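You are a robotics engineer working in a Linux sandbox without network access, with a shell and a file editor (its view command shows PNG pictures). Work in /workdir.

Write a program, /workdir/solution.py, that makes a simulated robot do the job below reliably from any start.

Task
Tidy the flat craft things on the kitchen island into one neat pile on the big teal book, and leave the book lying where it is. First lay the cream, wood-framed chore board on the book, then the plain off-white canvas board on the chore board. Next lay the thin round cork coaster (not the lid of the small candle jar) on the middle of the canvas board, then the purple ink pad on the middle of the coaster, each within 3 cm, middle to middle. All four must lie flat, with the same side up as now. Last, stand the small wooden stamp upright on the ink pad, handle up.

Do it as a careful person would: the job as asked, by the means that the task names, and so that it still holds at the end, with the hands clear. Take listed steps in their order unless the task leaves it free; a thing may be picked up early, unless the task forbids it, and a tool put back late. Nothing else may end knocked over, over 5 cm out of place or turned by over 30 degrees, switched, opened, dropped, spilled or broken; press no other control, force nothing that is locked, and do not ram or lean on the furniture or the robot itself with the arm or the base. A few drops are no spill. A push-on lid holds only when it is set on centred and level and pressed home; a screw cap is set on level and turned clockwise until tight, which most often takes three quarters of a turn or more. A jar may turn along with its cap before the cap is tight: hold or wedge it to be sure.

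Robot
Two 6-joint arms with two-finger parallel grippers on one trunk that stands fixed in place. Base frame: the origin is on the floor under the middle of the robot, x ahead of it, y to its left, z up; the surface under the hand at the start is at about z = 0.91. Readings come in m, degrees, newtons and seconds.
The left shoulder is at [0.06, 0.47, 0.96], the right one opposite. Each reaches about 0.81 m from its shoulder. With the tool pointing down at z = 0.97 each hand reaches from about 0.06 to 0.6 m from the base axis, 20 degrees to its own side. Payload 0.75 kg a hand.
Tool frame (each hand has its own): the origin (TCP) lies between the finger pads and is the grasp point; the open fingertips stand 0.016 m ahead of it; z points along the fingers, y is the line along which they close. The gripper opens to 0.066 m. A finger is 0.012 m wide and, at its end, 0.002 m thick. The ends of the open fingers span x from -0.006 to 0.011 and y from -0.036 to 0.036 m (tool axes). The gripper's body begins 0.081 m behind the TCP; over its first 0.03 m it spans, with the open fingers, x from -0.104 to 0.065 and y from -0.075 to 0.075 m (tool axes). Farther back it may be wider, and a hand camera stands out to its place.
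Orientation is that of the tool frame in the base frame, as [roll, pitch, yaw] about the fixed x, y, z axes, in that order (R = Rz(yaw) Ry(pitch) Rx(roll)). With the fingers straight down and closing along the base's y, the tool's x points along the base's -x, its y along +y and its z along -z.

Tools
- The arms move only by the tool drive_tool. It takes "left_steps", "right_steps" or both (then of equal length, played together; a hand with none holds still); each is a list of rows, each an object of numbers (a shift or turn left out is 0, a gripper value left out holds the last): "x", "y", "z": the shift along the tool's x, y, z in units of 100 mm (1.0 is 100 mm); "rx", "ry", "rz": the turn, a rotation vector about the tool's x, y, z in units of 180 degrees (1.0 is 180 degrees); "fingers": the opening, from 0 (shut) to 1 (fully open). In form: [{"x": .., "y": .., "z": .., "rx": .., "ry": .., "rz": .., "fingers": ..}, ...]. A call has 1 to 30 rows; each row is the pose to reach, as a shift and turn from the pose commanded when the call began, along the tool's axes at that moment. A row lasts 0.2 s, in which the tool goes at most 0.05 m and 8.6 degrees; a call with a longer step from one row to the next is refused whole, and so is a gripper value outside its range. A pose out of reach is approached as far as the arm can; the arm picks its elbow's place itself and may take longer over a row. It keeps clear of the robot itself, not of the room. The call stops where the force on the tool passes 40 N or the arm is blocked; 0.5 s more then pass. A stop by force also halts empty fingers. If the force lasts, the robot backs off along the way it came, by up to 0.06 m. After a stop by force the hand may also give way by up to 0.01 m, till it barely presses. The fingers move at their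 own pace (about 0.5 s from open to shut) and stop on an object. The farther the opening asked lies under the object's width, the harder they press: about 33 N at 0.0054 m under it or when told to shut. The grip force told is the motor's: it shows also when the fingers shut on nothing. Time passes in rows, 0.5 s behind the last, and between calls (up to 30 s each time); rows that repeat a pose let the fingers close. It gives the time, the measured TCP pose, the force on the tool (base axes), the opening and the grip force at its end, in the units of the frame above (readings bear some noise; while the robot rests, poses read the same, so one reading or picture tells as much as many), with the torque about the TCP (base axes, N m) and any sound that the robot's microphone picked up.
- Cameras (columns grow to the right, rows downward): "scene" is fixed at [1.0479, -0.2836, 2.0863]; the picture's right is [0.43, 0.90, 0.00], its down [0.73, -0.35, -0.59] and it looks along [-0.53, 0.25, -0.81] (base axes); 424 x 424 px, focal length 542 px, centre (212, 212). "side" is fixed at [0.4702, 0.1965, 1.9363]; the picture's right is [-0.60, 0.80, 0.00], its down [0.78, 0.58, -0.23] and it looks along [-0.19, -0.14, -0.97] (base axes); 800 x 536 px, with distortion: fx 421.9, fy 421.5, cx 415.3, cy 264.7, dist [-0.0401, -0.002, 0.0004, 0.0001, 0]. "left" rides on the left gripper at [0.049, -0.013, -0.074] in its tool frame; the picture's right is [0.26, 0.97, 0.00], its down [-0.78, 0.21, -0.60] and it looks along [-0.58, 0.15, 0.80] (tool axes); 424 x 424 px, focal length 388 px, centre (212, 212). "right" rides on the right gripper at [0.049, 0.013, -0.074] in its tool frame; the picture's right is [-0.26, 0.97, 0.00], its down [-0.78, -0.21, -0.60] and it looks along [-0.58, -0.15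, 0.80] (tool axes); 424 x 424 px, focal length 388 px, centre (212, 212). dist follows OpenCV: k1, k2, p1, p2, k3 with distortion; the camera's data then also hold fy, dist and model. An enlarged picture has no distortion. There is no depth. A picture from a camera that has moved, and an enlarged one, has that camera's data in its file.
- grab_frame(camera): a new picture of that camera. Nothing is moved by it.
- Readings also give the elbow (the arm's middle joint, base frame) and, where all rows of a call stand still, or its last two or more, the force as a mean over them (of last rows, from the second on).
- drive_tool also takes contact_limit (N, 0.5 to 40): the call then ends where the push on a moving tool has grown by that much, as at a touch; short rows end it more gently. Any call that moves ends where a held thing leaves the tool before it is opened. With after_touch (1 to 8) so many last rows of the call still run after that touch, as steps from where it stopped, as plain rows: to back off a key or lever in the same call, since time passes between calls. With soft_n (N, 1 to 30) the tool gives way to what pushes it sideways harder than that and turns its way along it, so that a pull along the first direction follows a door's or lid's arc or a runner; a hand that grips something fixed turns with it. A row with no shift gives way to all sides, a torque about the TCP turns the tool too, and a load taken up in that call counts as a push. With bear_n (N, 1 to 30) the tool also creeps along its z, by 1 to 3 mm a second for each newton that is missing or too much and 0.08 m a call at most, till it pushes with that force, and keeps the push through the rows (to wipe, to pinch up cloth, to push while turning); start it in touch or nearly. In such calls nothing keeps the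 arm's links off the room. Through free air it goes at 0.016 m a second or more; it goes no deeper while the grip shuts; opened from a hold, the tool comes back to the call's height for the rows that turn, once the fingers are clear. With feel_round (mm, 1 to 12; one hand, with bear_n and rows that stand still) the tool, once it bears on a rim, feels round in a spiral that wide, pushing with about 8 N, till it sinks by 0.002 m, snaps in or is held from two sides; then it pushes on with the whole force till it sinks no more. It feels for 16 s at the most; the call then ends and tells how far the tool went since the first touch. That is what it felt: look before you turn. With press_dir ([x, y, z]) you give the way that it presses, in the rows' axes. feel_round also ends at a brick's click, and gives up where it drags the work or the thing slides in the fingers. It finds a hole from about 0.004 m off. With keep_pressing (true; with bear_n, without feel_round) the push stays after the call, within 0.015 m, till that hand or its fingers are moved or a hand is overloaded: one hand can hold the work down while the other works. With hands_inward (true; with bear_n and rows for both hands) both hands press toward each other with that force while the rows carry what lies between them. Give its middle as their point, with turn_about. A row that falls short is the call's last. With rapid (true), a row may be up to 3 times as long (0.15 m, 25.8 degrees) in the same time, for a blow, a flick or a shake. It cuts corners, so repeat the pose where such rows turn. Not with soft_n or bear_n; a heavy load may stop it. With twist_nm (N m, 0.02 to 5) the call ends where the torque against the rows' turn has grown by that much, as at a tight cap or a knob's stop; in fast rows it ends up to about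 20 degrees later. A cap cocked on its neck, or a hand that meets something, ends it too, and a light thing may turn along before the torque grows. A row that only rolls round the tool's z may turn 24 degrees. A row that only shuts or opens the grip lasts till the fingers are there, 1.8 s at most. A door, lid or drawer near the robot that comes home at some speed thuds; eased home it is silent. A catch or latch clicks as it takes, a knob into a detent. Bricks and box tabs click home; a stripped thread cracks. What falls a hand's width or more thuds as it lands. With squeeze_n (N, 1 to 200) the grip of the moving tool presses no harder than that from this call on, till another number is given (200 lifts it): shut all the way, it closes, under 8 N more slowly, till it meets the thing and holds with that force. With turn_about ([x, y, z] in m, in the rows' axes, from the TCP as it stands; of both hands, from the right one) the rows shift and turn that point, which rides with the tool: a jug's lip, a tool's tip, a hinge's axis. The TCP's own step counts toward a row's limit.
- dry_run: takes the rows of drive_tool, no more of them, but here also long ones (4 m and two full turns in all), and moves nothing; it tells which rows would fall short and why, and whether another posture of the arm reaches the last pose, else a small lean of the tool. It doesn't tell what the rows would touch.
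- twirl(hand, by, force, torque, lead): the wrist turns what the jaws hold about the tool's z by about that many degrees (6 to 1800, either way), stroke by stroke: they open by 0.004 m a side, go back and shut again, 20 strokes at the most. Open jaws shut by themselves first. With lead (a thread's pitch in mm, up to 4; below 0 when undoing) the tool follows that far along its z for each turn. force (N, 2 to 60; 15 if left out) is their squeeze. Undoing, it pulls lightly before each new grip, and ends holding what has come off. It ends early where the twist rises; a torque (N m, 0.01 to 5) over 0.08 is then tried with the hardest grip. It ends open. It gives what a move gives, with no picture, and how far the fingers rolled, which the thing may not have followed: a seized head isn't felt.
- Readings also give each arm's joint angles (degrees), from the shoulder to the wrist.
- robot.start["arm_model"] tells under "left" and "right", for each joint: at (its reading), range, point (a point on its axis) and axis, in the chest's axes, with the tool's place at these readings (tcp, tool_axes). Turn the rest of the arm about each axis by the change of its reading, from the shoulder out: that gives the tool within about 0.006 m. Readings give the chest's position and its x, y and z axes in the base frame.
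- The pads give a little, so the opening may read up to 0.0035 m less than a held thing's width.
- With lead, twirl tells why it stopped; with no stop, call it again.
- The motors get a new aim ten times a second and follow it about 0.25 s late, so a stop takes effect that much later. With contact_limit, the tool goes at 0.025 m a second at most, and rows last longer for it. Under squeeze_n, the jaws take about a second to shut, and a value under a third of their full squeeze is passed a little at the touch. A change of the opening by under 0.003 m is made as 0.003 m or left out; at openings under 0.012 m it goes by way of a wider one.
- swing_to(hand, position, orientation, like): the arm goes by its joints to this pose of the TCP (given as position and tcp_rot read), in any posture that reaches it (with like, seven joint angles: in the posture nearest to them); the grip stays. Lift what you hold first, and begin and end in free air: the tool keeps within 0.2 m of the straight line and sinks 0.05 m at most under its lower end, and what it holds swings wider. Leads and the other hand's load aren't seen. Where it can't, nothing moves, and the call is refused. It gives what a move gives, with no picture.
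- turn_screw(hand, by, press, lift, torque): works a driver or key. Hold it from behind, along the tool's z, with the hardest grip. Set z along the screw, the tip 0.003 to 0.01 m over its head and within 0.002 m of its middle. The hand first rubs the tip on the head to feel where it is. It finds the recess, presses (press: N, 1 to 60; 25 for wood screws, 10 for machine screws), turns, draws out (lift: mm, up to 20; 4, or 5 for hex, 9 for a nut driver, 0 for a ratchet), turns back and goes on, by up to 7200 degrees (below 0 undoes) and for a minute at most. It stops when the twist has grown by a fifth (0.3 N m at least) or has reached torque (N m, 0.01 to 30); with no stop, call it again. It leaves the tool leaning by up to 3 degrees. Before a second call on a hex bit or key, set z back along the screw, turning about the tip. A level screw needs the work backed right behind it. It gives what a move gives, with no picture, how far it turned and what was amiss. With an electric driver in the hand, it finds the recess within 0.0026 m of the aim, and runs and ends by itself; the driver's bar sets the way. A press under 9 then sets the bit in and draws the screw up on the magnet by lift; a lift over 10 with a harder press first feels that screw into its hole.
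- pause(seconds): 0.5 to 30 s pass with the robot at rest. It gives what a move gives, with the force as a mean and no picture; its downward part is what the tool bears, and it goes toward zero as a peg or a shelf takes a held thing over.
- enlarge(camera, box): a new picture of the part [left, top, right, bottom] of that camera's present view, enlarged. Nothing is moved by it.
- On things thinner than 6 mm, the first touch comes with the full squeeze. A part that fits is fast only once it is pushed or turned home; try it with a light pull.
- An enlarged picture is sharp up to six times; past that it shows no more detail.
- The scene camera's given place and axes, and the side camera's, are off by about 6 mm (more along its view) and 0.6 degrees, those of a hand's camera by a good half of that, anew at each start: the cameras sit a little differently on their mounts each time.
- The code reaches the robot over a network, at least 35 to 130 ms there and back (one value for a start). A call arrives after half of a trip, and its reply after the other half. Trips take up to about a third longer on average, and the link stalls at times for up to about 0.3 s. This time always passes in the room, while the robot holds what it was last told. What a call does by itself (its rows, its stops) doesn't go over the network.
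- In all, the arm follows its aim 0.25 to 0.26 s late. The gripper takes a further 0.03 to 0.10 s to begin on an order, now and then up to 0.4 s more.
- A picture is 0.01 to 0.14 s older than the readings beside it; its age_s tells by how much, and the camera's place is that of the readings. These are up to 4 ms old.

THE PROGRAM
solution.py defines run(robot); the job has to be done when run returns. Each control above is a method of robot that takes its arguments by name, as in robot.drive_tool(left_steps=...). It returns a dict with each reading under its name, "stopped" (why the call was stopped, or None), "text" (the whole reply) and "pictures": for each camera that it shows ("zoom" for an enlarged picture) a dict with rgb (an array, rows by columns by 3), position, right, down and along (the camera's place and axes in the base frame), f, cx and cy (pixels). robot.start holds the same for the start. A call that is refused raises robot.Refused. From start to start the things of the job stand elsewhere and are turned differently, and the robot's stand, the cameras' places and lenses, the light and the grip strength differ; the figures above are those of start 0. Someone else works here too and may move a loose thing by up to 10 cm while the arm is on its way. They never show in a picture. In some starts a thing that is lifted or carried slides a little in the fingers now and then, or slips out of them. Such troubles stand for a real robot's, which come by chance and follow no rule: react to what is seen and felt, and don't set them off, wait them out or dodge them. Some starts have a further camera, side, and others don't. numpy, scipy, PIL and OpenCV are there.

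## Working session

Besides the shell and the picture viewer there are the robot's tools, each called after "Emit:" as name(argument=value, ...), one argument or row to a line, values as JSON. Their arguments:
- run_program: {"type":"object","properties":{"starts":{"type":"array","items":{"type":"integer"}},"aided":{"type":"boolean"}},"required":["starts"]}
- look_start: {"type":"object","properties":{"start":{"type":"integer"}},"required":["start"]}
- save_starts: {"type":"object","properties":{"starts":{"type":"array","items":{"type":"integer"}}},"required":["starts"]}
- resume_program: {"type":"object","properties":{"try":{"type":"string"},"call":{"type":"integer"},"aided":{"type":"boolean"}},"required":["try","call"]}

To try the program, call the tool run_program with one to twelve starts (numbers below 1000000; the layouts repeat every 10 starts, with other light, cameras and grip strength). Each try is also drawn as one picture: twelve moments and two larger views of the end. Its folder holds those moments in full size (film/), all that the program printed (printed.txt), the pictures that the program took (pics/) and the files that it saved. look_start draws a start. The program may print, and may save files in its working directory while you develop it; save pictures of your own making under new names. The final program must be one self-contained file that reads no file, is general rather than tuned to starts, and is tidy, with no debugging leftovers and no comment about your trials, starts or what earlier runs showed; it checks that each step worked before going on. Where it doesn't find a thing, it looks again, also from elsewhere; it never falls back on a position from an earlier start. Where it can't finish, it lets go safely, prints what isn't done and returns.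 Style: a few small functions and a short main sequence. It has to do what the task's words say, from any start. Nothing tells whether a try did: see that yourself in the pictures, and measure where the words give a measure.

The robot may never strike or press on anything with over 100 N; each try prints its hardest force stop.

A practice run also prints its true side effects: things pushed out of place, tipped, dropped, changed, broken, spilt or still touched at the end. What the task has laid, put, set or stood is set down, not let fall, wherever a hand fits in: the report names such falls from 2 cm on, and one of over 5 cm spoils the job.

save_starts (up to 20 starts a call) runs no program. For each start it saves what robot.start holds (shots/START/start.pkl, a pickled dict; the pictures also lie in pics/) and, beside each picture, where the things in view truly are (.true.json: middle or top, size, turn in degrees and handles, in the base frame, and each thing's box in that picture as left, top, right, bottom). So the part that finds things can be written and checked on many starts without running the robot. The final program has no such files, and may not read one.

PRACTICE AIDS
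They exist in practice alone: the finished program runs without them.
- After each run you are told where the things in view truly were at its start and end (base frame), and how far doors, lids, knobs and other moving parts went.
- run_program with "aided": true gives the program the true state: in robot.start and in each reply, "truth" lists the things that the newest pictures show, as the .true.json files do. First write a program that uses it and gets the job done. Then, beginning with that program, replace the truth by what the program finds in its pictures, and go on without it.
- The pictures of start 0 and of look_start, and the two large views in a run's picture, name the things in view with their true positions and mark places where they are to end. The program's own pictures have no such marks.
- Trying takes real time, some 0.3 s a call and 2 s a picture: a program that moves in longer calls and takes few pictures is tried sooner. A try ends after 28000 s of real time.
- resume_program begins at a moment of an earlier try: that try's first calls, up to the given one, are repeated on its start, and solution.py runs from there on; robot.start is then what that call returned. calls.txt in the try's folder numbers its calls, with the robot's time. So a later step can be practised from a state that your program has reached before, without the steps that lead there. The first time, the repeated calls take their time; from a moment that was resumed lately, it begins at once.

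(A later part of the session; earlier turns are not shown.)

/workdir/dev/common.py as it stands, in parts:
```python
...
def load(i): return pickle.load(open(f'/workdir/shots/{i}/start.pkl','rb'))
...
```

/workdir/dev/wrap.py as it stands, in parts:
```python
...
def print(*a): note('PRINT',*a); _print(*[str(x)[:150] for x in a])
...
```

```bash
cd /workdir && cat dev/p5_flat.py dev/exp3.py dev/exp2.py dev/exp3b.py dev/wrap.py dev/common.py dev/t_plan.py
```

```text
# ---------------------------------------------------------------- planning

def hand_hull(opening):
    """Points on the hand and wrist, without the fingers' ends, in the tool frame."""
    blocks = [((-0.022, 0.038), opening / 2 + 0.02, (-0.06,)),            # roots of the fingers
              ((-0.03, 0.025), 0.075, (-0.081, -0.12)),                   # rail
              ((-0.115, -0.06, 0.065), 0.025, (-0.081, -0.135)),          # cameras
              ((-0.04, 0.04), 0.04, (-0.17, -0.24))]                      # wrist
    return np.array([(x, y, z) for xs, half, zs in blocks for x in xs for y in (-half, 0, half) for z in zs])


def is_clear(arm, poses, obstacles, opening=0.03, margin=0.006):
    """Whether the hand keeps off the obstacles and the arm's own foot at all these poses."""
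    points = np.concatenate([apply(frame, hand_hull(opening)) for frame in poses])
    if np.linalg.norm(points[:, :2] - arm.shoulder[:2], axis=1).min() < 0.13:
        return False
    return all(thing.distance(points) > margin for thing in obstacles)


def first_posture(arm, poses):
    """Joint angles at the first pose from which the arm follows all the others smoothly."""
    for q in sorted(arm.postures(poses[0]), key=lambda q: abs(q[3])):
        track = arm.track(poses, q)
        if track is not None and min(abs(p[4]) for p in track) > 0.2:
            return q
    return None


class Pinch:
    """Taking a flat thing by its overhang, tool along yaw, and laying it down at the goal."""

    DIP, RELEASE_DIP, OPENING = math.radians(12), math.radians(35), 0.036

    def __init__(self, arm, thing, yaw, depth, goal, twist, dip):
        self.arm, self.thing, self.goal, self.depth = arm, thing, goal, depth
        roll = -arm.inward * math.pi / 2
        tip = thing.centre - (thing.radius(yaw) - depth) * heading(yaw)
        self.grasp = tip_pose(tip, tool_axes(yaw, self.DIP, roll))
        self.held = np.linalg.inv(tip_pose(tip, tool_axes(yaw, 0, roll))) @ thing.frame
        self.back = shifted(self.grasp, -(depth + 0.015) * heading(yaw))
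        self.ready = shifted(self.back, 0.11 * UP)
        self.yaw, self.twist, self.dip, self.roll = yaw, twist, dip, roll

    def tool_for(self, centre, twist, clearance):
        """The tool's pose that holds the thing over a point, with its lowest edge so high above it."""
        frame = pose(np.zeros(3), tool_axes(self.yaw + twist, self.dip, self.roll))
        thing = self.thing.at(frame @ self.held)
        rim = thing.outline()
        far = rim[np.argmin(rim[:, 2])]
        # The far edge lands first, and the thing then turns flat about it.
        flat = pose(np.zeros(3), tool_axes(self.yaw + twist, 0, self.roll)) @ self.held
        landing = centre + flat[:3, :3] @ (thing.frame[:3, :3].T @ (far - thing.centre))
        return shifted(frame, landing - far + clearance * UP)

    def carry(self):
        """The poses from the grasp to just above the goal."""
        start = np.r_[self.thing.centre[:2], self.goal[2]]
        return [self.tool_for(start + (self.goal - start) * k / 6, self.twist * k / 6, 0.016) for k in range(7)]

    def release(self):
        """The poses that land the far edge, lower the near one on the open finger and draw that out."""
        yaw = self.yaw + self.twist
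        landed = self.tool_for(self.goal, self.twist, 0)
        axes = tool_axes(yaw, max(self.dip, self.RELEASE_DIP), self.roll)
        under = self.goal - (self.thing.radius(self.yaw) - self.depth * math.cos(self.RELEASE_DIP)) * heading(yaw)
        under[2] = self.goal[2] - self.thing.half[2] + 0.002
        upward = axes[:, 1] * np.sign(axes[2, 1])
        lowered = tip_pose(under + (self.OPENING / 2 + 0.002) * upward, axes)
        drawn = shifted(lowered, -(self.depth + 0.008) * heading(yaw))
        return [landed, lowered, drawn, shifted(drawn, 0.07 * UP - 0.02 * heading(yaw))]

    def posture(self, obstacles):
        """The joint angles to begin with, or None if the arm or the thing would hit something."""
        rim = apply(self.held, self.thing.rim()[0])
        if rim[:, 2].min() < -0.055:
            return None
        carry = self.carry()
        poses = route([self.ready, self.back, self.grasp, *carry, *self.release()])
        q = first_posture(self.arm, poses)
        if q is None or not is_clear(self.arm, poses, obstacles):
            return None
        swept = np.concatenate([apply(frame, rim) for frame in route(carry)])
        return q if all(thing.distance(swept) > 0.008 for thing in obstacles) else None


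def pinch_options(arm, thing, edge, lane, goal, goal_yaw):
    """Ways to pinch the thing at the island's edge as (cost, where it has to lie, the rest of a Pinch)."""
    deep, shallow, inside = (0.022, 0.017, 0.014) if thing.round else (0.034, 0.024, 0.022)
    for yaw in np.radians(np.arange(-50, 51, 10)):
        radius, gap = thing.radius(yaw), 0.005 + 0.008 * abs(math.sin(yaw))
        depth = radius - (thing.centre[0] - edge + gap) / math.cos(yaw)
        spots = []
        if depth >= shallow and thing.centre[0] - edge > inside and abs(thing.centre[1] - lane) < 0.06:
            spots.append((10 * max(0, deep - depth), thing.centre, min(depth, deep)))
        x = edge - gap + (radius - deep) * math.cos(yaw)
        if x - edge > inside + 0.005:
            spots.append((0.4, np.array([x, lane, thing.centre[2]]), deep))
        if thing.round:
            twists = [(0, t) for t in np.radians(np.arange(-90, 91, 15))]
        else:
            square = wrap(goal_yaw - thing.yaw, math.pi)
            twists = [(5 * abs(off), t + off) for t in (square, square - math.copysign(math.pi, square))
                      for off in np.radians([0, -10, 10, -25, 25, -45, 45, -70, 70])]
        for (extra, spot, depth), (askew, twist), dip in itertools.product(spots, twists, np.radians([8, 14, 20, 26])):
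            cost = extra + askew + 0.3 * abs(yaw) + 0.15 * abs(twist) + 2 * radius + 15 * radius * math.sin(dip)
            yield cost, spot, (yaw, depth, goal, twist, dip)


def plan_pinch(arm, thing, edge, lane, goal, goal_yaw, obstacles):
    """The cheapest Pinch that works, and the joint angles to begin it with."""
    for _, spot, rest in sorted(pinch_options(arm, thing, edge, lane, goal, goal_yaw), key=lambda option: option[0]):
        pinch = Pinch(arm, thing.at(pose(spot, thing.frame[:3, :3])), *rest)
        q = pinch.posture(obstacles)
        if q is not None:
            return pinch, q
    raise Trouble(f"found no way to take the {thing.name}")

NAMES={'book':'first atlas book','chore board':'chore board','canvas board':'canvas board','coaster':'cork coaster','ink pad':'ink pad','stamp':'chore stamp'}
def tthing(truth,n):
    o=truth[NAMES[n]]; yaw=math.radians(o['yaw']+(90 if n=='chore board' else 0))
    return Thing(n,pose(o['centre'],rot_z(math.radians(1) if n=='book' else yaw)))
def furniture(edge):
    return [Thing('island',pose([edge+0.5,0,TOP-0.3]),(1,2,0.6)),Thing('plate',pose([0,0,0.735]),(0.37,1.2,0.2))]
def lane_of(thing,book):
    side=1 if thing.centre[1]>book.centre[1] else -1
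    return book.centre[1]+side*(np.abs(book.outline()[:,1]-book.centre[1]).max()+np.abs(thing.outline()[:,1]-thing.centre[1]).max()+0.018)
R=math.radians
SIZES={'chore board':(.2,.14,.006),'canvas board':(.21,.148,.004),'cork coaster':(.096,.096,.006),'ink pad':(.08,.056,.012),'chore stamp':(.044,.024,.058),'first atlas book':(.27,.17,.028)}
def tpose(robot,name):
    o=robot.truth[name]; yaw=R(o['yaw']+(90 if name=='chore board' else 0))
    return pose(o['centre'],rot_z(R(1) if 'book' in name else yaw))
def tnote(robot,tag,*names):
    for n in names: o=robot.truth[n]; note(tag,n,o['centre'],o['yaw'],'tilt',o['tilt'],o['foot_top_z'])
def zoom(robot,P,rad,corr=np.eye(4)):
    v=View(robot.start['pictures']['scene'],corr); P=np.array(P,float); c=v.project(P); h=min(212,rad*v.focal/((P-v.frame[:3,3])@v.frame[:3,2]))
    c=np.clip(c,h,424-h)
    return View(robot.enlarge(camera='scene',box=np.r_[c-h,c+h].tolist())['pictures']['zoom'],corr)
def park(a): a.swing(a.postures(pose([0.25,-0.5*a.inward,1.17],tool_axes(0,R(90))))[0])
def setup(robot,sides=('left','right')):
    arms=[Arm(robot,s) for s in('left','right')]
    for a in arms: park(a)
    Z=[zoom(robot,P,0.24) for P in([0.45,0.22,0.91],[0.45,-0.2,0.91],[0.7,0.15,0.91])]
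    blocked=[apply(tpose(robot,n),[[x*(s[0]/2+0.015),y*(s[1]/2+0.015),0] for x,y in((1,1),(1,-1),(-1,-1),(-1,1))]) for n,s in SIZES.items()]
    F=[speckles(z,blocked) for z in Z]
    own=[np.argmin([np.linalg.norm(f[0]-P,axis=1) for P in([0.45,0.22,0.91],[0.45,-0.2,0.91],[0.7,0.15,0.91])],axis=0)==k for k,f in enumerate(F)]
    chart=tuple(np.concatenate([f[i][o] for f,o in zip(F,own)]) for i in(0,1))
    S=[]
    for a in arms:
        m=-a.inward
        for x,y,z,yaw,dip,roll in((0.5,0.22,1.08,-20,80,0),(0.42,0.3,1.1,-60,85,50),(0.38,0.25,1.1,0,40,90),(0.48,0.1,1.1,-50,45,80)):
            T=pose([x,y*m,z],tool_axes(R(yaw*m),R(dip),R(roll*m)))
            a.swing(min(a.postures(T),key=lambda q:np.abs(q-a.q).sum())); a.read(robot.pause(seconds=0.5))
            v=View(robot.grab_frame(camera=a.side)['pictures'][a.side]); mm=match_speckles(v,chart,0.09)
            note(a.side,'view',None if mm is None else len(mm[0]))
            if mm: S.append((a,a.q,v,*mm))
        park(a)
    corr=calibrate(Z[0],arms,S)
    for a in arms: note(a.side,np.degrees(a.offset).round(2),a.mount[:3,3])
    note('scene',np.degrees(turn_of(corr[:3,:3])),corr[:3,3])
    return arms,corr
def st(a,tag): note(tag,'tip',apply(a.tool,[0,0,TIP]),'miss',(a.tool-a.true_pose(a.goal))[:3,3],'F',a.robot.last.get(a.side+'_ft_force'),'w',a.width)
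def drag(robot,a,name,d,press,corr,off=(0.02,0,0)):
    T=tpose(robot,name); p=T[:3,3]+[0,0,SIZES[name][2]/2]+off
    ax=tool_axes(math.atan2(*(p-a.shoulder)[1::-1]),R(90))
    a.swing(a.postures(tip_pose(p+0.12*UP,ax))[0]); a.move(tip_pose(p+0.02*UP,ax),fingers=0); st(a,'hover'); a.settle(); st(a,'settled')
    zoom(robot,p,0.15,corr); tnote(robot,'before',name)
    a.move(tip_pose(p-press*UP,ax),step=0.008); st(a,'pressed')
    a.move(tip_pose(p+d-press*UP,ax),step=0.008); st(a,'dragged')
    zoom(robot,p,0.15,corr); tnote(robot,'after',name); note('asked',np.array(d))
    a.move(tip_pose(p+d+0.015*UP,ax),step=0.008); st(a,'lifted'); a.move(tip_pose(p+d+0.12*UP,ax))
def drag2(robot,a,name,target,corr):
    t=tthing(robot.truth,name); p=t.centre+[0.012,0,t.half[2]]
    ax=tool_axes(math.atan2(*(p-a.shoulder)[1::-1]),R(90))
    a.swing(a.postures(tip_pose(p+0.12*UP,ax))[0]); a.move(tip_pose(p+0.015*UP,ax),fingers=0)
    zoom(robot,p,0.15,corr); t2=tthing(robot.truth,name)
    if np.linalg.norm(t2.centre-t.centre)>0.01: note('moved!'); a.move(tip_pose(p+0.12*UP,ax)); return
    d=target-t.centre; d[2]=0
    a.move(tip_pose(p-0.006*UP,ax),step=0.007); st(a,'pressed')
    want=a.tool[:3,3]+d
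    for k in range(4):
        miss=(want-a.tool[:3,3])*[1,1,0]
        if np.linalg.norm(miss)<0.0015: break
        a.move(shifted(a.true_pose(a.goal),miss),step=0.012); st(a,'dragged')
    here=a.tool
    a.move(shifted(here,0.01*UP),shifted(here,0.12*UP))
    zoom(robot,p,0.15,corr); note('drag miss',tthing(robot.truth,name).centre-target)
def run(robot):
    import os
    note(os.getcwd(),os.path.exists('/workdir/NOTES.md'))
    (L,Rr),corr=setup(robot)
    book=tthing(robot.truth,'book'); edge=book.centre[0]-0.155; sup=book
    for name in('chore board','canvas board','coaster'):
        for k in range(4):
            T={n:tthing(robot.truth,n) for n in NAMES}; t=T[name]; a=L if t.centre[1]>book.centre[1] else Rr
            goal=np.r_[book.centre[:2],sup.top+t.half[2]]
            p,q=plan_pinch(a,t,edge,lane_of(t,book),goal,book.yaw,furniture(edge)+[o for o in T.values() if o is not t])
            if np.linalg.norm(p.thing.centre-t.centre)<1e-6: break
            drag2(robot,a,name,p.thing.centre,corr)
        note('plan',np.degrees([p.yaw,p.twist,p.dip]),p.depth)
        def look(tag):
            zoom(robot,a.tool[:3,3]+0.02*a.tool[:3,2],0.16,corr); st(a,tag); tnote(robot,'    ',NAMES[name]); note('      expected',(a.tool@p.held)[:3,3])
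        a.swing(q); a.move(p.back,fingers=p.OPENING/OPEN); a.settle(0.003); a.move(p.grasp,step=0.012); a.settle(); look('at grasp')
        a.grip(0); look('gripped')
        c=p.carry(); a.move(c[0],step=0.012); look('lifted')
        a.move(*c[1:],step=0.02); a.settle(); look('hover')
        landed,lowered,drawn,away=p.release()
        a.move(landed,step=0.006); look('landed')
        a.grip(0.3); 
        a.move(lowered,step=0.012,fingers=p.OPENING/OPEN); look('lowered')
        a.move(drawn,step=0.008); look('drawn')
        a.move(away); zoom(robot,goal,0.16,corr)
        sup=tthing(robot.truth,name); note('RESULT',name,sup.centre-goal,np.degrees(wrap(sup.yaw-book.yaw,math.pi)))
        a.move(shifted(away,0.06*UP)); park(a)

# ======== dev wrapper
import pickle as _pk, traceback as _tb, time as _time
class _Rec:
    def __init__(s,robot):
        s._r=robot; s.start=robot.start; s.Refused=robot.Refused; s.log=[]; s.truth={}; s._t(robot.start)
    def _t(s,r):
        for o in r.get('truth',[]) or []: s.truth[o['name']]=o
    def __getattr__(s,name):
        f=getattr(s._r,name)
        def g(**k):
            r=f(**k); s._t(r); s.last=r
            s.log.append((name,k,{a:b for a,b in r.items() if a!='text'})); return r
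        return g
_LINES=[]
def note(*a):
    _LINES.append(f'[{len(_REC.log)}] '+' '.join(str(np.round(x,4).tolist()) if isinstance(x,(np.ndarray,float)) else str(x) for x in a))
_print=print
def print(*a): note('PRINT',*a); _print(*[str(x)[:150] for x in a])
_run=run
def run(robot):
    global _REC
    _REC=_Rec(robot); t=_time.time()
    try: _run(_REC)
    except Exception: note(_tb.format_exc()); _print(_tb.format_exc()[-300:])
    note('real',round(_time.time()-t),'cpu',round(_time.process_time()))
    open('notes.txt','w').write('\n'.join(_LINES)+'\n')
    _pk.dump((robot.start,_REC.log),open('log.pkl','wb'))
import pickle, json, numpy as np, cv2
from PIL import Image
def load(i): return pickle.load(open(f'/workdir/shots/{i}/start.pkl','rb'))
def truth(i):
    t=json.load(open(f'/workdir/shots/{i}/pics/000_side.true.json'))['things']+json.load(open(f'/workdir/shots/{i}/pics/000_scene.true.json'))['things']
    return {o['name']:o for o in t}
def project(p,P):
    P=np.asarray(P,float)-p['position']
    x=P@p['right']; y=P@p['down']; z=P@p['along']
    x=x/z; y=y/z
    if 'dist' in p:
        k1,k2,p1,p2,k3=p['dist']; r2=x*x+y*y
        k=1+k1*r2+k2*r2*r2+k3*r2**3
        x,y=x*k+2*p1*x*y+p2*(r2+2*x*x), y*k+p1*(r2+2*y*y)+2*p2*x*y
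    return np.stack([p['f']*x+p['cx'],p.get('fy',p['f'])*y+p['cy']],-1)
def ortho(p,z,x0=0.0,x1=0.8,y0=-0.65,y1=0.65,res=0.001):
    xs=np.arange(x1,x0,-res); ys=np.arange(y1,y0,-res)
    X,Y=np.meshgrid(xs,ys,indexing='ij')
    uv=project(p,np.stack([X,Y,np.full_like(X,z)],-1)).astype(np.float32)-0.5
    return cv2.remap(p['rgb'],uv[...,0],uv[...,1],cv2.INTER_CUBIC)
def grid(im,x0=0.0,x1=0.8,y0=-0.65,y1=0.65,res=0.001):
    im=im.copy()
    for x in np.arange(np.ceil(x0*10)/10,x1,0.1):
        r=int((x1-x)/res); cv2.line(im,(0,r),(im.shape[1],r),(0,255,255),1); cv2.putText(im,f'{x:.1f}',(2,r-2),0,0.5,(0,255,255))
    for y in np.arange(np.ceil(y0*10)/10,y1,0.1):
        c=int((y1-y)/res); cv2.line(im,(c,0),(c,im.shape[0]),(0,255,255),1); cv2.putText(im,f'{y:.1f}',(c+2,12),0,0.5,(0,255,255))
    return im
import sys,time; sys.path.insert(0,'/workdir'); sys.path.insert(0,'/workdir/dev')
import common, solution as S, numpy as np
class Rb: pass
for i in range(10):
    r=Rb(); r.start=common.load(i); tr=common.truth(i)
    A={s:S.Arm(r,s) for s in('left','right')}; T={n:S.tthing(tr,n) for n in S.NAMES}; book=T['book']; edge=book.centre[0]-0.155; sup=book
    for n in('chore board','canvas board','coaster'):
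        t=T[n]; a=A['left' if t.centre[1]>book.centre[1] else 'right']; goal=np.r_[book.centre[:2],sup.top+t.half[2]]; t0=time.time()
        try:
            p,q=S.plan_pinch(a,t,edge,S.lane_of(t,book),goal,book.yaw,S.furniture(edge)+[o for o in T.values() if o is not t])
            print(i,n.ljust(12),'phi',round(np.degrees(S.wrap(t.yaw,np.pi))),'drag',(p.thing.centre-t.centre)[:2].round(3),'in',round(p.thing.centre[0]-edge,3),'yaw,twist,dip',np.degrees([p.yaw,p.twist,p.dip]).round(),'depth',round(p.depth,3),'askew',round(np.degrees(S.wrap(t.yaw+p.twist-book.yaw,np.pi))),np.degrees(q).round(),round(time.time()-t0,1))
        except S.Trouble as e: print(i,e,time.time()-t0)
        sup=T[n]=t.at(S.pose(goal))
```

View /workdir/dev/scenes0.png

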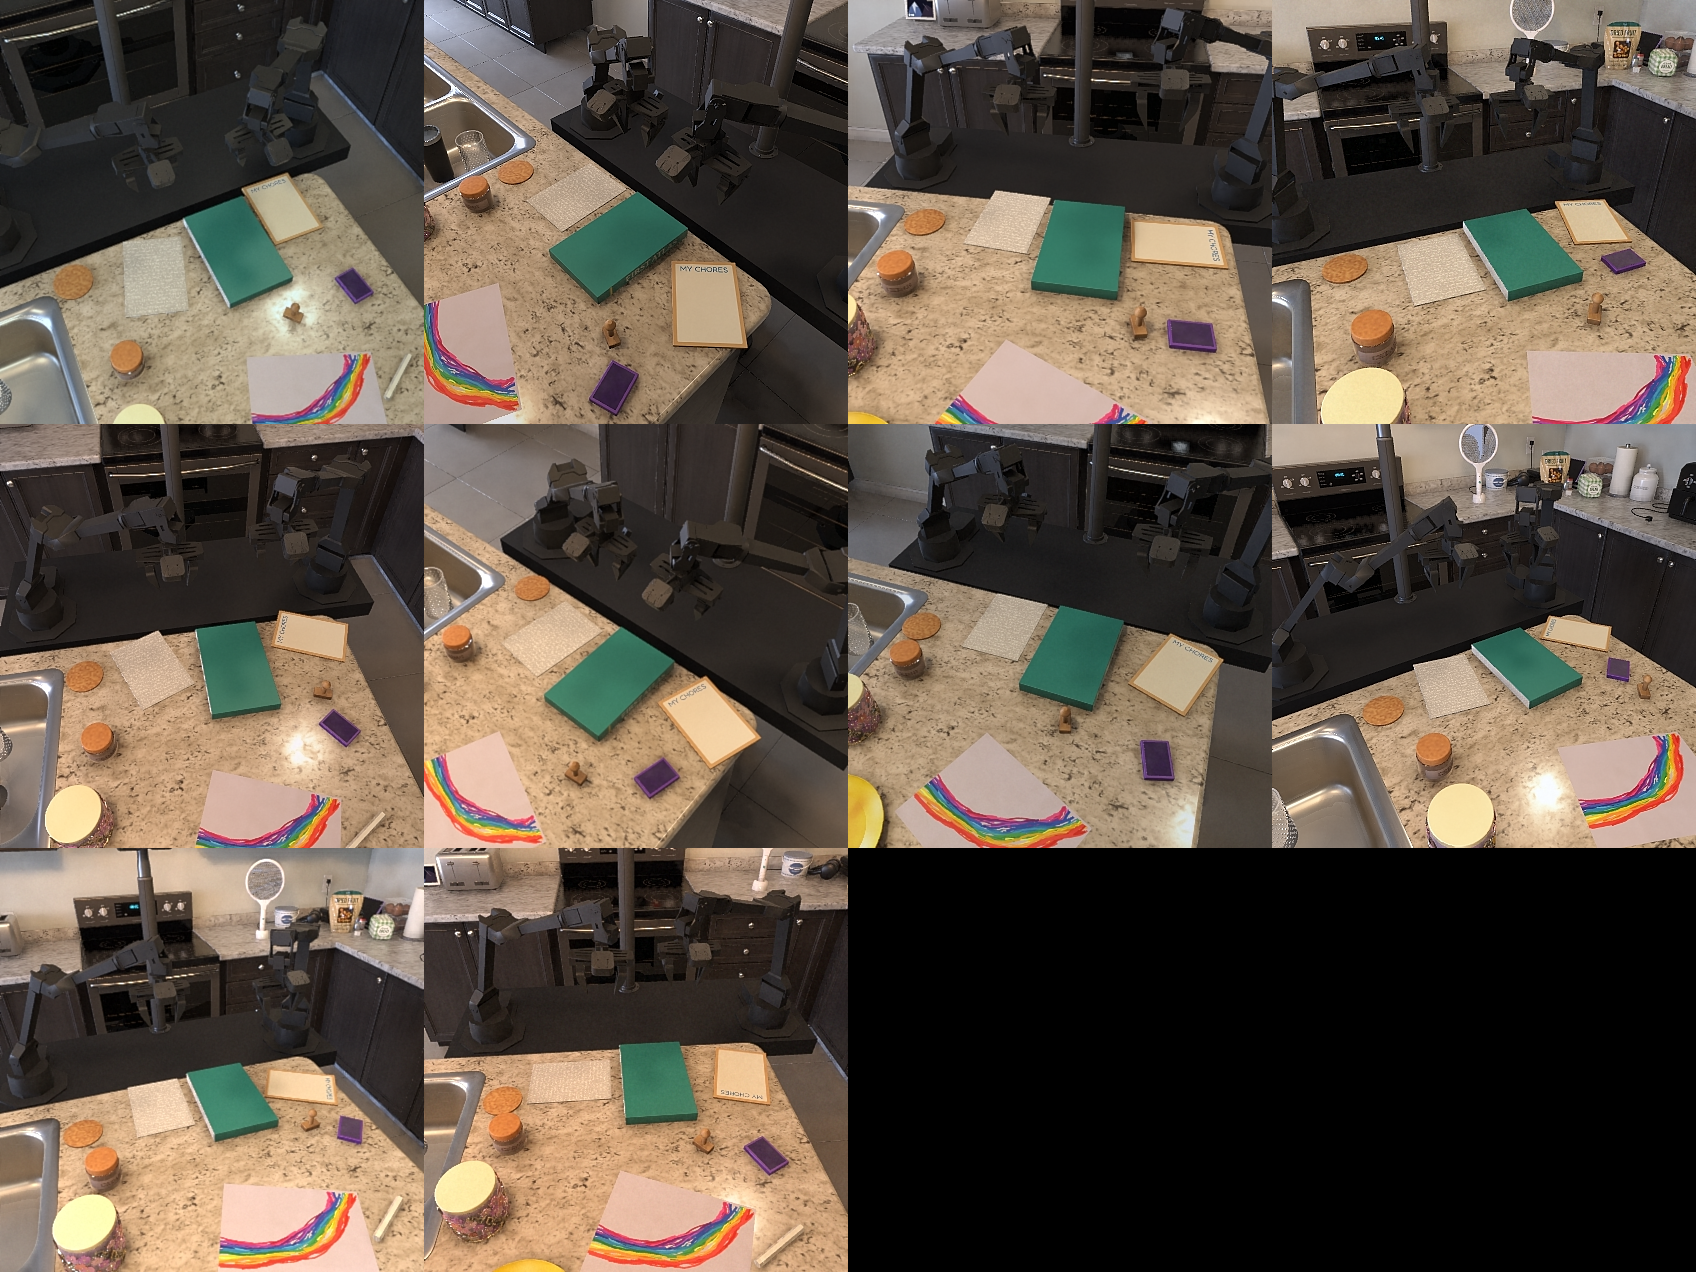

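```bash
cd /workdir && cat runs/005_start1/notes.txt | cut -c1-220 | head -120; ls runs/005_start1 runs/005_start1/pics | head -80; nproc; free -g
```

```text
[0] /workdir/runs/005_start1 True
[8] left view 80
[11] left view 80
[14] left view 80
[17] left view 80
[21] right view 80
[24] right view 80
[27] right view 80
[30] right view 80
[31] left [-0.16, -0.07, -0.02, 0.94, 1.03, -1.83] [0.0004, -0.0005, -0.0018]
[31] right [0.08, 0.05, 0.22, -0.93, 1.05, -2.47] [-0.0013, -0.0003, -0.0055]
[31] scene [0.7121, -0.2505, 0.4356] [-0.0006, -0.0041, -0.0043]
[35] pressed tip [0.3978, 0.262, 0.9159] miss [0.0006, -0.0001, 0.0059] F [5.4, -1.9, 21.5] w 0.0
[36] dragged tip [0.3196, 0.2566, 0.9163] miss [0.0064, 0.0012, 0.0063] F [13.4, -8.3, 9.1] w 0.0
[37] dragged tip [0.3132, 0.2551, 0.9166] miss [0.0059, 0.0009, 0.0066] F [11.9, -6.0, 8.2] w 0.0
[39] drag miss [0.0143, 0.0014, 0.0]
[39] plan [20.0, -43.0, 14.0] 0.034
[44] at grasp tip [0.2441, 0.2321, 0.9126] miss [0.0001, 0.0008, -0.0003] F None w 0.0361
[44]      chore board [0.315, 0.257, 0.913] 134.0 tilt 0 [0.91, 0.916]
[44]       expected [0.3133, 0.2577, 0.8966]
[46] gripped tip [0.2443, 0.2317, 0.9164] miss [0.0002, 0.0005, 0.0032] F None w 0.0084
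[46]      chore board [0.316, 0.257, 0.917] 134.0 tilt 2 [0.91, 0.924]
[46]       expected [0.3138, 0.2571, 0.9013]
[48] lifted tip [0.2489, 0.2307, 1.0055] miss [0.0001, -0.0022, 0.0012] F None w 0.0053
[48]      chore board [0.319, 0.256, 0.988] 134.0 tilt 14 [0.956, 1.021]
[48]       expected [0.3177, 0.2558, 0.9872]
[54] hover tip [0.3496, 0.0566, 1.0036] miss [-0.0005, -0.0009, -0.0006] F None w 0.0053
[54]      chore board [0.416, 0.032, 0.986] 90.0 tilt 15 [0.953, 1.02]
[54]       expected [0.4169, 0.0279, 0.985]
[56] landed tip [0.3494, 0.0561, 0.9883] miss [-0.0007, -0.0013, 0.0] F None w 0.0053
[56]      chore board [0.416, 0.031, 0.971] 90.0 tilt 14 [0.938, 1.004]
[56]       expected [0.4167, 0.0271, 0.97]
[59] lowered tip [0.3492, 0.0565, 0.9564] miss [-0.0012, -0.0009, -0.0] F None w 0.0363
[59]      chore board [0.415, 0.032, 0.954] 91.0 tilt 7 [0.938, 0.97]
[59]       expected [0.4063, 0.0321, 0.9134]
[61] drawn tip [0.3129, 0.0737, 0.9564] miss [0.0011, -0.0002, 0.0] F None w 0.0363
[61]      chore board [0.417, 0.04, 0.941] 87.0 tilt 0 [0.938, 0.944]
[61]       expected [0.3699, 0.0497, 0.9131]
[63] RESULT chore board [0.002, 0.01, -0.0] -4.0
[69] pressed tip [0.3951, -0.1692, 0.9135] miss [-0.0009, 0.0017, 0.0055] F [5.3, 3.6, 20.0] w 0.0
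[70] dragged tip [0.344, -0.1521, 0.9137] miss [0.0057, -0.001, 0.0057] F [13.8, 10.8, 8.7] w 0.0
[71] dragged tip [0.3377, -0.1497, 0.9139] miss [0.0059, -0.0014, 0.0059] F [13.5, 9.4, 9.8] w 0.0
[73] drag miss [-0.0, 0.0002, 0.0]
[73] plan [0.0, 0.0, 8.0] 0.034
[78] at grasp tip [0.2553, -0.1504, 0.9122] miss [0.0003, 0.0005, 0.0002] F None w 0.0361
[78]      canvas board [0.326, -0.151, 0.912] -179.0 tilt 0 [0.91, 0.914]
[78]       expected [0.3248, -0.1499, 0.8976]
[80] gripped tip [0.2564, -0.1502, 0.9186] miss [0.0014, 0.0006, 0.0063] F None w 0.0048
[80]      canvas board [0.327, -0.151, 0.916] -179.0 tilt 2 [0.91, 0.923]
[80]       expected [0.3261, -0.1496, 0.9049]
[82] lifted tip [0.2565, -0.15, 0.9874] miss [0.0001, 0.001, 0.0008] F None w 0.0031
[82]      canvas board [0.326, -0.15, 0.978] -179.0 tilt 8 [0.961, 0.994]
[82]       expected [0.3268, -0.1501, 0.9774]
[88] hover tip [0.3444, 0.0303, 0.986] miss [-0.001, 0.0002, -0.0008] F None w 0.0031
[88]      canvas board [0.414, 0.031, 0.975] -179.0 tilt 8 [0.959, 0.992]
[88]       expected [0.4148, 0.0304, 0.9764]
[90] landed tip [0.3443, 0.0298, 0.9842] miss [-0.0011, -0.0002, 0.0135] F None w 0.0031
[90]      canvas board [0.414, 0.031, 0.973] -179.0 tilt 8 [0.955, 0.991]
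[90]       expected [0.4147, 0.0299, 0.9745]
[93] lowered tip [0.3498, 0.0299, 0.9618] miss [0.0005, -0.0, -0.0005] F None w 0.0361
[93]      canvas board [0.416, 0.032, 0.956] -179.0 tilt 6 [0.943, 0.969]
[93]       expected [0.4079, 0.0294, 0.921]
[95] drawn tip [0.3066, 0.0283, 0.9601] miss [-0.0006, -0.0016, -0.0022] F None w 0.0361
[95]      canvas board [0.395, 0.03, 0.949] -179.0 tilt 1 [0.944, 0.953]
[95]       expected [0.3646, 0.0282, 0.9191]
[97] RESULT canvas board [-0.039, 0.0, 0.036] -1.0
[103] pressed tip [0.4623, -0.355, 0.9216] miss [-0.0, 0.0009, 0.0116] F [2.5, 1.1, 6.7] w 0.0
[104] dragged tip [0.2929, -0.1239, 0.9218] miss [-0.0003, -0.0009, 0.0118] F [-7.8, -12.8, -3.5] w 0.0
[105] dragged tip [0.2931, -0.1209, 0.9219] miss [-0.0004, 0.0003, 0.0119] F [-7.4, -14.0, -2.9] w 0.0
[107] drag miss [0.164, -0.2247, 0.0]
[111] pressed tip [0.4576, -0.3492, 0.9203] miss [0.0002, -0.0013, 0.0103] F [1.2, 1.5, 6.7] w 0.0
[112] dragged tip [0.2938, -0.1238, 0.9213] miss [0.0006, -0.0009, 0.0113] F [-7.6, -13.2, -3.8] w 0.0
[114] drag miss [0.156, -0.2128, 0.0]
[118] pressed tip [0.45, -0.3379, 0.9208] miss [0.0006, -0.002, 0.0108] F [2.6, 1.2, 6.9] w 0.0
[119] dragged tip [0.293, -0.123, 0.9218] miss [-0.0003, -0.0002, 0.0118] F [-8.0, -13.7, -3.3] w 0.0
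[120] dragged tip [0.2948, -0.1243, 0.9211] miss [0.0006, 0.0004, 0.0111] F [3.2, 5.7, 2.8] w 0.0
[122] drag miss [0.148, -0.1998, 0.0]
[126] pressed tip [0.4416, -0.3246, 0.9204] miss [0.0003, -0.0018, 0.0104] F [2.0, 2.0, 6.3] w 0.0
[127] dragged tip [0.2926, -0.1217, 0.9216] miss [-0.0007, 0.0011, 0.0116] F [-7.6, -12.8, -3.4] w 0.0
[128] dragged tip [0.2944, -0.1256, 0.9196] miss [0.0003, 0.0002, 0.0096] F [5.6, 9.9, 3.0] w 0.0
[130] drag miss [0.144, -0.1939, 0.0]
[130] plan [0.0, 0.0, 14.0] 0.022
[137] at grasp tip [0.2556, -0.1237, 0.9139] miss [0.0006, -0.0006, 0.0009] F None w 0.0361
[137]      cork coaster [0.425, -0.317, 0.913] -28.0 tilt 0 [0.91, 0.916]
[137]       expected [0.281, -0.1237, 0.9085]
[139] gripped tip [0.2562, -0.1246, 0.9136] miss [0.0012, -0.0014, 0.0006] F None w 0.0
[139]      cork coaster [0.425, -0.317, 0.913] -28.0 tilt 0 [0.91, 0.916]
[139]       expected [0.2816, -0.1246, 0.9082]
[141] lifted tip [0.2576, -0.1249, 1.0219] miss [0.0012, -0.0017, 0.001] F None w 0.0
[141]      cork coaster [0.425, -0.317, 0.913] -28.0 tilt 0 [0.91, 0.916]
[141]       expected [0.2829, -0.1249, 1.0157]
[147] hover tip [0.3898, 0.0286, 1.021] miss [-0.0007, -0.0013, 0.0] F None w 0.0
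[147]      cork coaster [0.425, -0.317, 0.913] -28.0 tilt 0 [0.91, 0.916]
[147]       expected [0.4151, 0.0284, 1.0147]
[149] landed tip [0.3916, 0.0297, 1.0017] miss [0.0011, -0.0003, -0.0032] F None w 0.0
[149]      cork coaster [0.425, -0.317, 0.913] -28.0 tilt 0 [0.91, 0.916]
[149]       expected [0.4168, 0.0296, 0.9953]
[152] lowered tip [0.3956, 0.0296, 1.0065] miss [-0.0009, -0.0005, 0.004] F None w 0.0361
[152]      cork coaster [0.425, -0.317, 0.913] -28.0 tilt 0 [0.91, 0.916]
[152]       expected [0.4169, 0.0298, 0.9916]
[154] drawn tip [0.3688, 0.0296, 1.0043] miss [0.0023, -0.0005, 0.0019] F None w 0.0361
[154]      cork coaster [0.425, -0.317, 0.913] -28.0 tilt 0 [0.91, 0.916]
[154]       expected [0.3901, 0.0298, 0.9894]
[156] RESULT coaster [0.01, -0.347, -0.074] -29.0
[158] real 457 cpu 6
runs/005_start1:
calls.txt
film
film.png
log.pkl
notes.txt
pics
printed.txt
solution.py

runs/005_start1/pics:
000_left.json
000_left.png
000_right.json
000_right.png
000_scene.json
000_scene.png
000_side.json
000_side.png
003_zoom.json
003_zoom.png
004_zoom.json
004_zoom.png
005_zoom.json
005_zoom.png
009_left.json
009_left.png
012_left.json
012_left.png
016_left.json
016_left.png
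019_left.json
019_left.png
024_right.json
024_right.png
028_right.json
028_right.png
031_right.json
031_right.png
035_right.json
035_right.png
040_zoom.json
040_zoom.png
046_zoom.json
046_zoom.png
052_zoom.json
052_zoom.png
054_zoom.json
054_zoom.png
057_zoom.json
057_zoom.png
064_zoom.json
064_zoom.png
066_zoom.json
066_zoom.png
070_zoom.json
070_zoom.png
072_zoom.json
072_zoom.png
074_zoom.json
074_zoom.png
080_zoom.json
080_zoom.png
086_zoom.json
086_zoom.png
092_zoom.json
092_zoom.png
094_zoom.json
094_zoom.png
097_zoom.json
097_zoom.png
104_zoom.json
104_zoom.png
106_zoom.json
106_zoom.png
110_zoom.json
110_zoom.png
112_zoom.json
112_zoom.png
114_zoom.json
2
               total        used        free      shared  buff/cache   available
Mem:               3           0           3           0           0           3
Swap:              0           0           0
```

```bash
cd /workdir && cat dev/sheet.py && cat runs/005_start1/calls.txt | sed -n 50,100p | cut -c1-150; python3 dev/sheet.py dev/o.png 4 424 runs/005_start1/pics/0{52,54,57,64,66,70,72,74}_zoom.png runs/005_start1/pics/1{04,06,10,12}_zoom.png
```

```text
import sys, glob
from PIL import Image, ImageDraw
out=sys.argv[1]; cols=int(sys.argv[2]); sz=int(sys.argv[3]); fs=sys.argv[4:]
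W=Image.new('RGB',(sz*cols,sz*((len(fs)+cols-1)//cols)))
for i,f in enumerate(fs):
    im=Image.open(f).convert('RGB'); im.thumbnail((sz,sz)); im=im.point(lambda v:255*(v/255)**0.8)
    ImageDraw.Draw(im).text((3,3),f.split('/')[-1][:-4],fill=(255,255,0)); W.paste(im,(sz*(i%cols),sz*(i//cols)))
W.save(out)
50 58.9 s drive_tool
51 59.9 s drive_tool
52 60.8 s drive_tool
53 61.8 s drive_tool
54 61.9 s enlarge
55 63.0 s drive_tool
56 63.1 s enlarge
57 64.7 s drive_tool
58 66.8 s drive_tool
59 66.9 s enlarge
60 68.7 s drive_tool
61 68.7 s enlarge
62 69.9 s drive_tool
63 70.0 s enlarge
64 71.1 s drive_tool
65 73.6 s swing_to
66 75.4 s swing_to
67 76.9 s drive_tool
68 77.0 s enlarge
69 78.3 s drive_tool
70 80.1 s drive_tool
71 80.9 s drive_tool
72 82.7 s drive_tool
73 82.7 s enlarge
74 84.9 s swing_to
75 86.3 s drive_tool
76 87.8 s drive_tool
77 88.8 s drive_tool
78 88.9 s enlarge
79 90.0 s drive_tool
80 90.1 s enlarge
81 92.1 s drive_tool
82 92.1 s enlarge
83 95.1 s drive_tool
84 96.1 s drive_tool
85 97.0 s drive_tool
86 98.0 s drive_tool
87 99.0 s drive_tool
88 99.0 s enlarge
89 100.2 s drive_tool
90 100.3 s enlarge
91 101.4 s drive_tool
92 104.2 s drive_tool
93 104.3 s enlarge
94 106.1 s drive_tool
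95 106.2 s enlarge
96 107.4 s drive_tool
97 107.4 s enlarge
98 108.7 s drive_tool
99 111.3 s swing_to
100 112.8 s swing_to
```

View /workdir/dev/o.png

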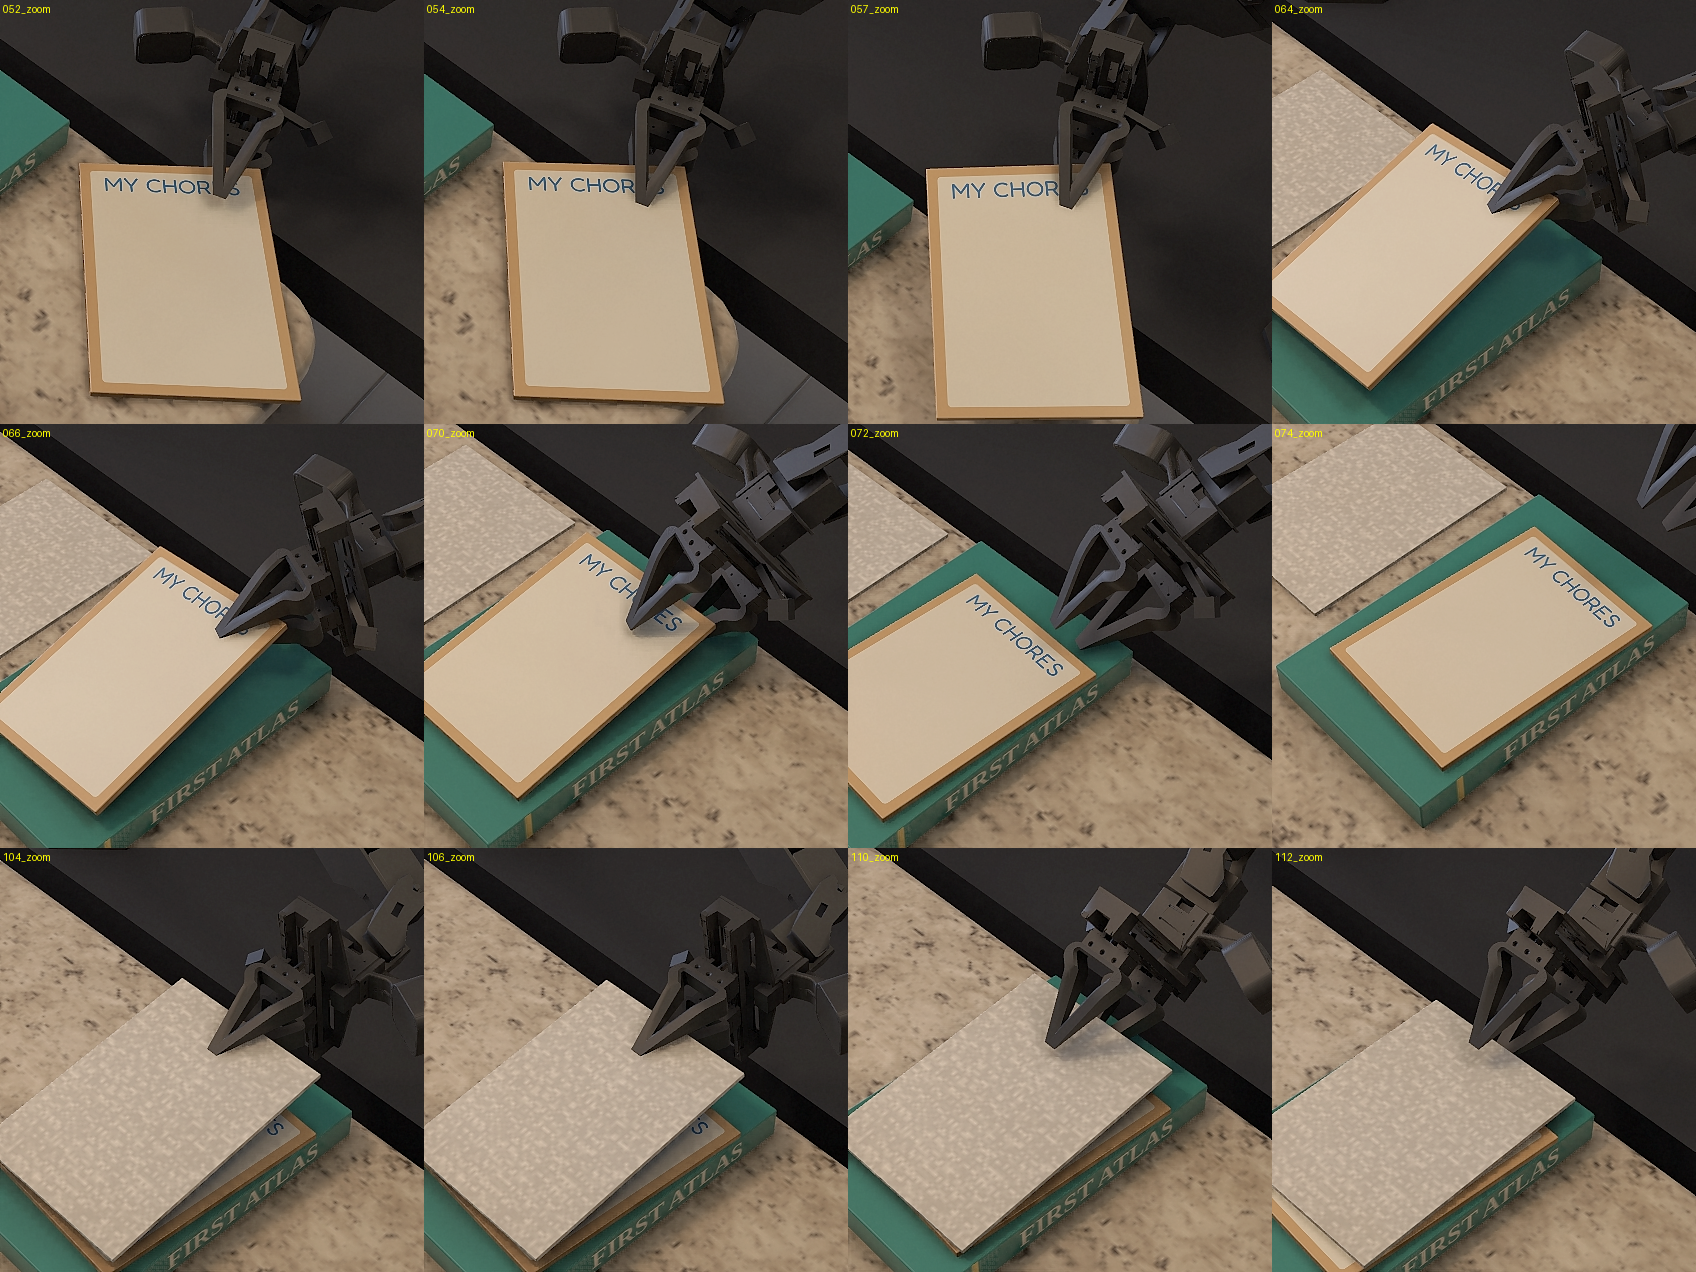

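```bash
cd /workdir && cat dev/lagfit2.py dev/jl.py dev/summ.py; python3 - <<'E'
import pickle,numpy as np
s=pickle.load(open('shots/0/start.pkl','rb'))
print(np.array(s['arm_model']['left']['range']))
print(s.keys())
import json
for o in json.load(open('shots/0/pics/000_side.true.json'))['things']: print({k:v for k,v in o.items() if k not in('box',)})
E
```

```text
import sys,glob; sys.path.insert(0,'/workdir/dev')
from jl import *
np.set_printoptions(precision=2)
def levers(q):
    a=q; up=S.rot_y(a[1]); fo=up@S.rot_y(a[2]); m=fo@S.rot_z(a[3]); ax=m@S.rot_y(a[4])
    e=up@[0.06,0,0.3]; w=e+0.3*fo[:,2]; h=w+0.1*ax[:,2]; g=np.array([0,0,-1.])
    return np.array([0,h[0],h[0]-e[0],fo[:,2]@np.cross(h-w,g),m[:,1]@np.cross(h-w,g),0])
rows=[]
for run in sorted(glob.glob('runs/00[345]_start*')):
    if run.startswith('runs/003'): continue
    for side in('left','right'):
        for e in series(run,side):
            qs=[e['qc0']]+e['qs']; d=np.degrees(qs[-1]-qs[-2]) if len(qs)<3 else np.degrees(qs[-1]-qs[-3])
            tip=None
            if e['F'][2]>8 or (e['w']<0.02 and abs(e['F'][0])>10 and e['name']!='swing_to' and e['F'][2]>0): continue
            dq=np.degrees(e['q']-e['q0'])
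            rows.append((run,np.where((np.abs(d)>0.7)&(np.abs(dq)>2),np.sign(d),0),np.degrees(e['q']-qs[-1]),levers(e['q']),e['name']))
D=np.array([r[1] for r in rows]); L=np.array([r[2] for r in rows]); V=np.array([r[3] for r in rows]); drv=np.array([r[4]!='swing_to' for r in rows])
for j in range(6):
    for s in(1,-1):
      for nm,sel in(('drive',drv),('swing',~drv)):
        m=(D[:,j]==s)&sel; A=np.c_[np.ones(m.sum()),V[m,j]]; c=np.linalg.lstsq(A,L[m,j],rcond=None)[0]
        print(j,s,nm,m.sum(),c,'sd',np.std(L[m,j]-A@c).round(2),'raw',L[m,j].mean().round(2),L[m,j].std().round(2),'lever',V[m,j].min().round(2),V[m,j].max().round(2))
import sys,pickle; sys.path.insert(0,'/workdir')
import numpy as np, solution as S
from scipy.spatial.transform import Rotation as Rot
np.set_printoptions(linewidth=200,suppress=True,precision=1)
class Rb: pass
def series(run,side):
    start,log=pickle.load(open(run+'/log.pkl','rb')); r=Rb(); r.start=start; a=S.Arm(r,side); cmd=a.forward(a.q); qc=a.q.copy(); out=[]
    near=lambda T,q:min(a.postures(T),key=lambda p:np.abs(p-q).sum())
    for i,(name,k,rep) in enumerate(log):
        if name=='swing_to' and k['hand']==side:
            cmd=S.pose(k['position'],Rot.from_euler('xyz',k['orientation'],degrees=True).as_matrix()); path=[cmd]
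        elif name=='drive_tool' and side+'_steps' in k:
            path=[cmd@S.pose(np.array([w['x'],w['y'],w['z']])/10,S.turn(np.array([w['rx'],w['ry'],w['rz']])*np.pi)) for w in k[side+'_steps']]; cmd=path[-1]
        else: continue
        q0=a.q; a.read(rep)
        try: qs=[near(T,a.q) for T in path]
        except ValueError: continue
        out.append(dict(i=i+1,name=name,q0=q0,q=a.q,qc0=qc,qs=qs,t=rep['time_s'],F=rep[side+'_ft_force'],w=a.width)); qc=qs[-1]
    return out
if __name__=='__main__':
    for e in series(sys.argv[1],sys.argv[2]):
        if int(sys.argv[3])<=e['i']<=int(sys.argv[4]): print(e['i'],e['name'][:5],e['t'],len(e['qs']),'dcmd',np.degrees(e['qs'][-1]-e['qc0']),'dq',np.degrees(e['q']-e['q0']),'lag',np.degrees(e['q']-e['qs'][-1]),e['F'])
import pickle, json, sys, numpy as np
from PIL import Image
for i in range(20):
    s=pickle.load(open(f'shots/{i}/start.pkl','rb'))
    t=json.load(open(f'shots/{i}/pics/000_scene.true.json'))
    print('==',i, list(s['pictures']), s['left_position'], s['right_position'], s['chest position'], s['pictures']['scene']['position'], s['pictures']['scene']['f'], s['pictures']['scene']['rgb'].shape, s['arm_model']['left']['point'][1], s['arm_model']['right']['point'][1])
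    for o in t['things']:
        print('   ',o['name'].ljust(18),o.get('centre'),o.get('size'),o.get('yaw'),o.get('tilt'),o.get('foot_top_z'))
ims=[]
for k in (0,10):
    W=Image.new('RGB',(424*4,424*3))
    for i in range(10):
        s=pickle.load(open(f'shots/{i+k}/start.pkl','rb'))
        W.paste(Image.fromarray(s['pictures']['scene']['rgb']),(424*(i%4),424*(i//4)))
    W.save(f'dev/scenes{k}.png')
[[-175.  175.]
 [-104.   70.]
 [   0.    0.]
 [   2.  178.]
 [-175.  175.]
 [-105.  126.]
 [-175.  175.]]
dict_keys(['stopped', 'text', 'time_s', 'left_position', 'left_tcp_rot', 'left_ft_force', 'left_ft_torque', 'left_grip_width', 'left_grasp_force', 'left_joint angles', 'left_elbow', 'right_position', 'right_tcp_rot', 'right_ft_force', 'right_ft_torque', 'right_grip_width', 'right_grasp_force', 'right_joint angles', 'right_elbow', 'chest position', 'chest axes', 'pictures', 'arm_model'])
{'name': 'chore board', 'centre': [0.344, 0.251, 0.913], 'size': [0.14, 0.2, 0.006], 'yaw': 88.0, 'tilt': 0, 'foot_top_z': [0.91, 0.916]}
{'name': 'first atlas book', 'centre': [0.415, 0.08, 0.924], 'size': [0.028, 0.17, 0.27], 'yaw': -179.0, 'tilt': 90, 'foot_top_z': [0.91, 0.938]}
{'name': 'canvas board', 'centre': [0.39, -0.131, 0.912], 'size': [0.21, 0.148, 0.004], 'yaw': 162.0, 'tilt': 0, 'foot_top_z': [0.91, 0.914]}
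{'name': 'cork coaster', 'centre': [0.324, -0.317, 0.913], 'size': [0.096, 0.096, 0.006], 'yaw': -85.0, 'tilt': 0, 'foot_top_z': [0.91, 0.916]}
{'name': 'ink pad', 'centre': [0.624, 0.292, 0.916], 'size': [0.08, 0.056, 0.012], 'yaw': 5.0, 'tilt': 0, 'foot_top_z': [0.91, 0.922]}
{'name': 'chore stamp', 'centre': [0.629, 0.12, 0.939], 'size': [0.044, 0.024, 0.058], 'yaw': -140.0, 'tilt': 0, 'foot_top_z': [0.91, 0.968]}
{'name': 'cork candle lid', 'centre': [0.58, -0.265, 0.968], 'size': [0.067, 0.067, 0.02], 'yaw': 90.0, 'tilt': 0, 'foot_top_z': [0.957, 0.978]}
{'name': 'cedar candle', 'centre': [0.58, -0.265, 0.935], 'size': [0.07, 0.07, 0.05], 'yaw': 115.0, 'tilt': 0, 'foot_top_z': [0.91, 0.96]}
```

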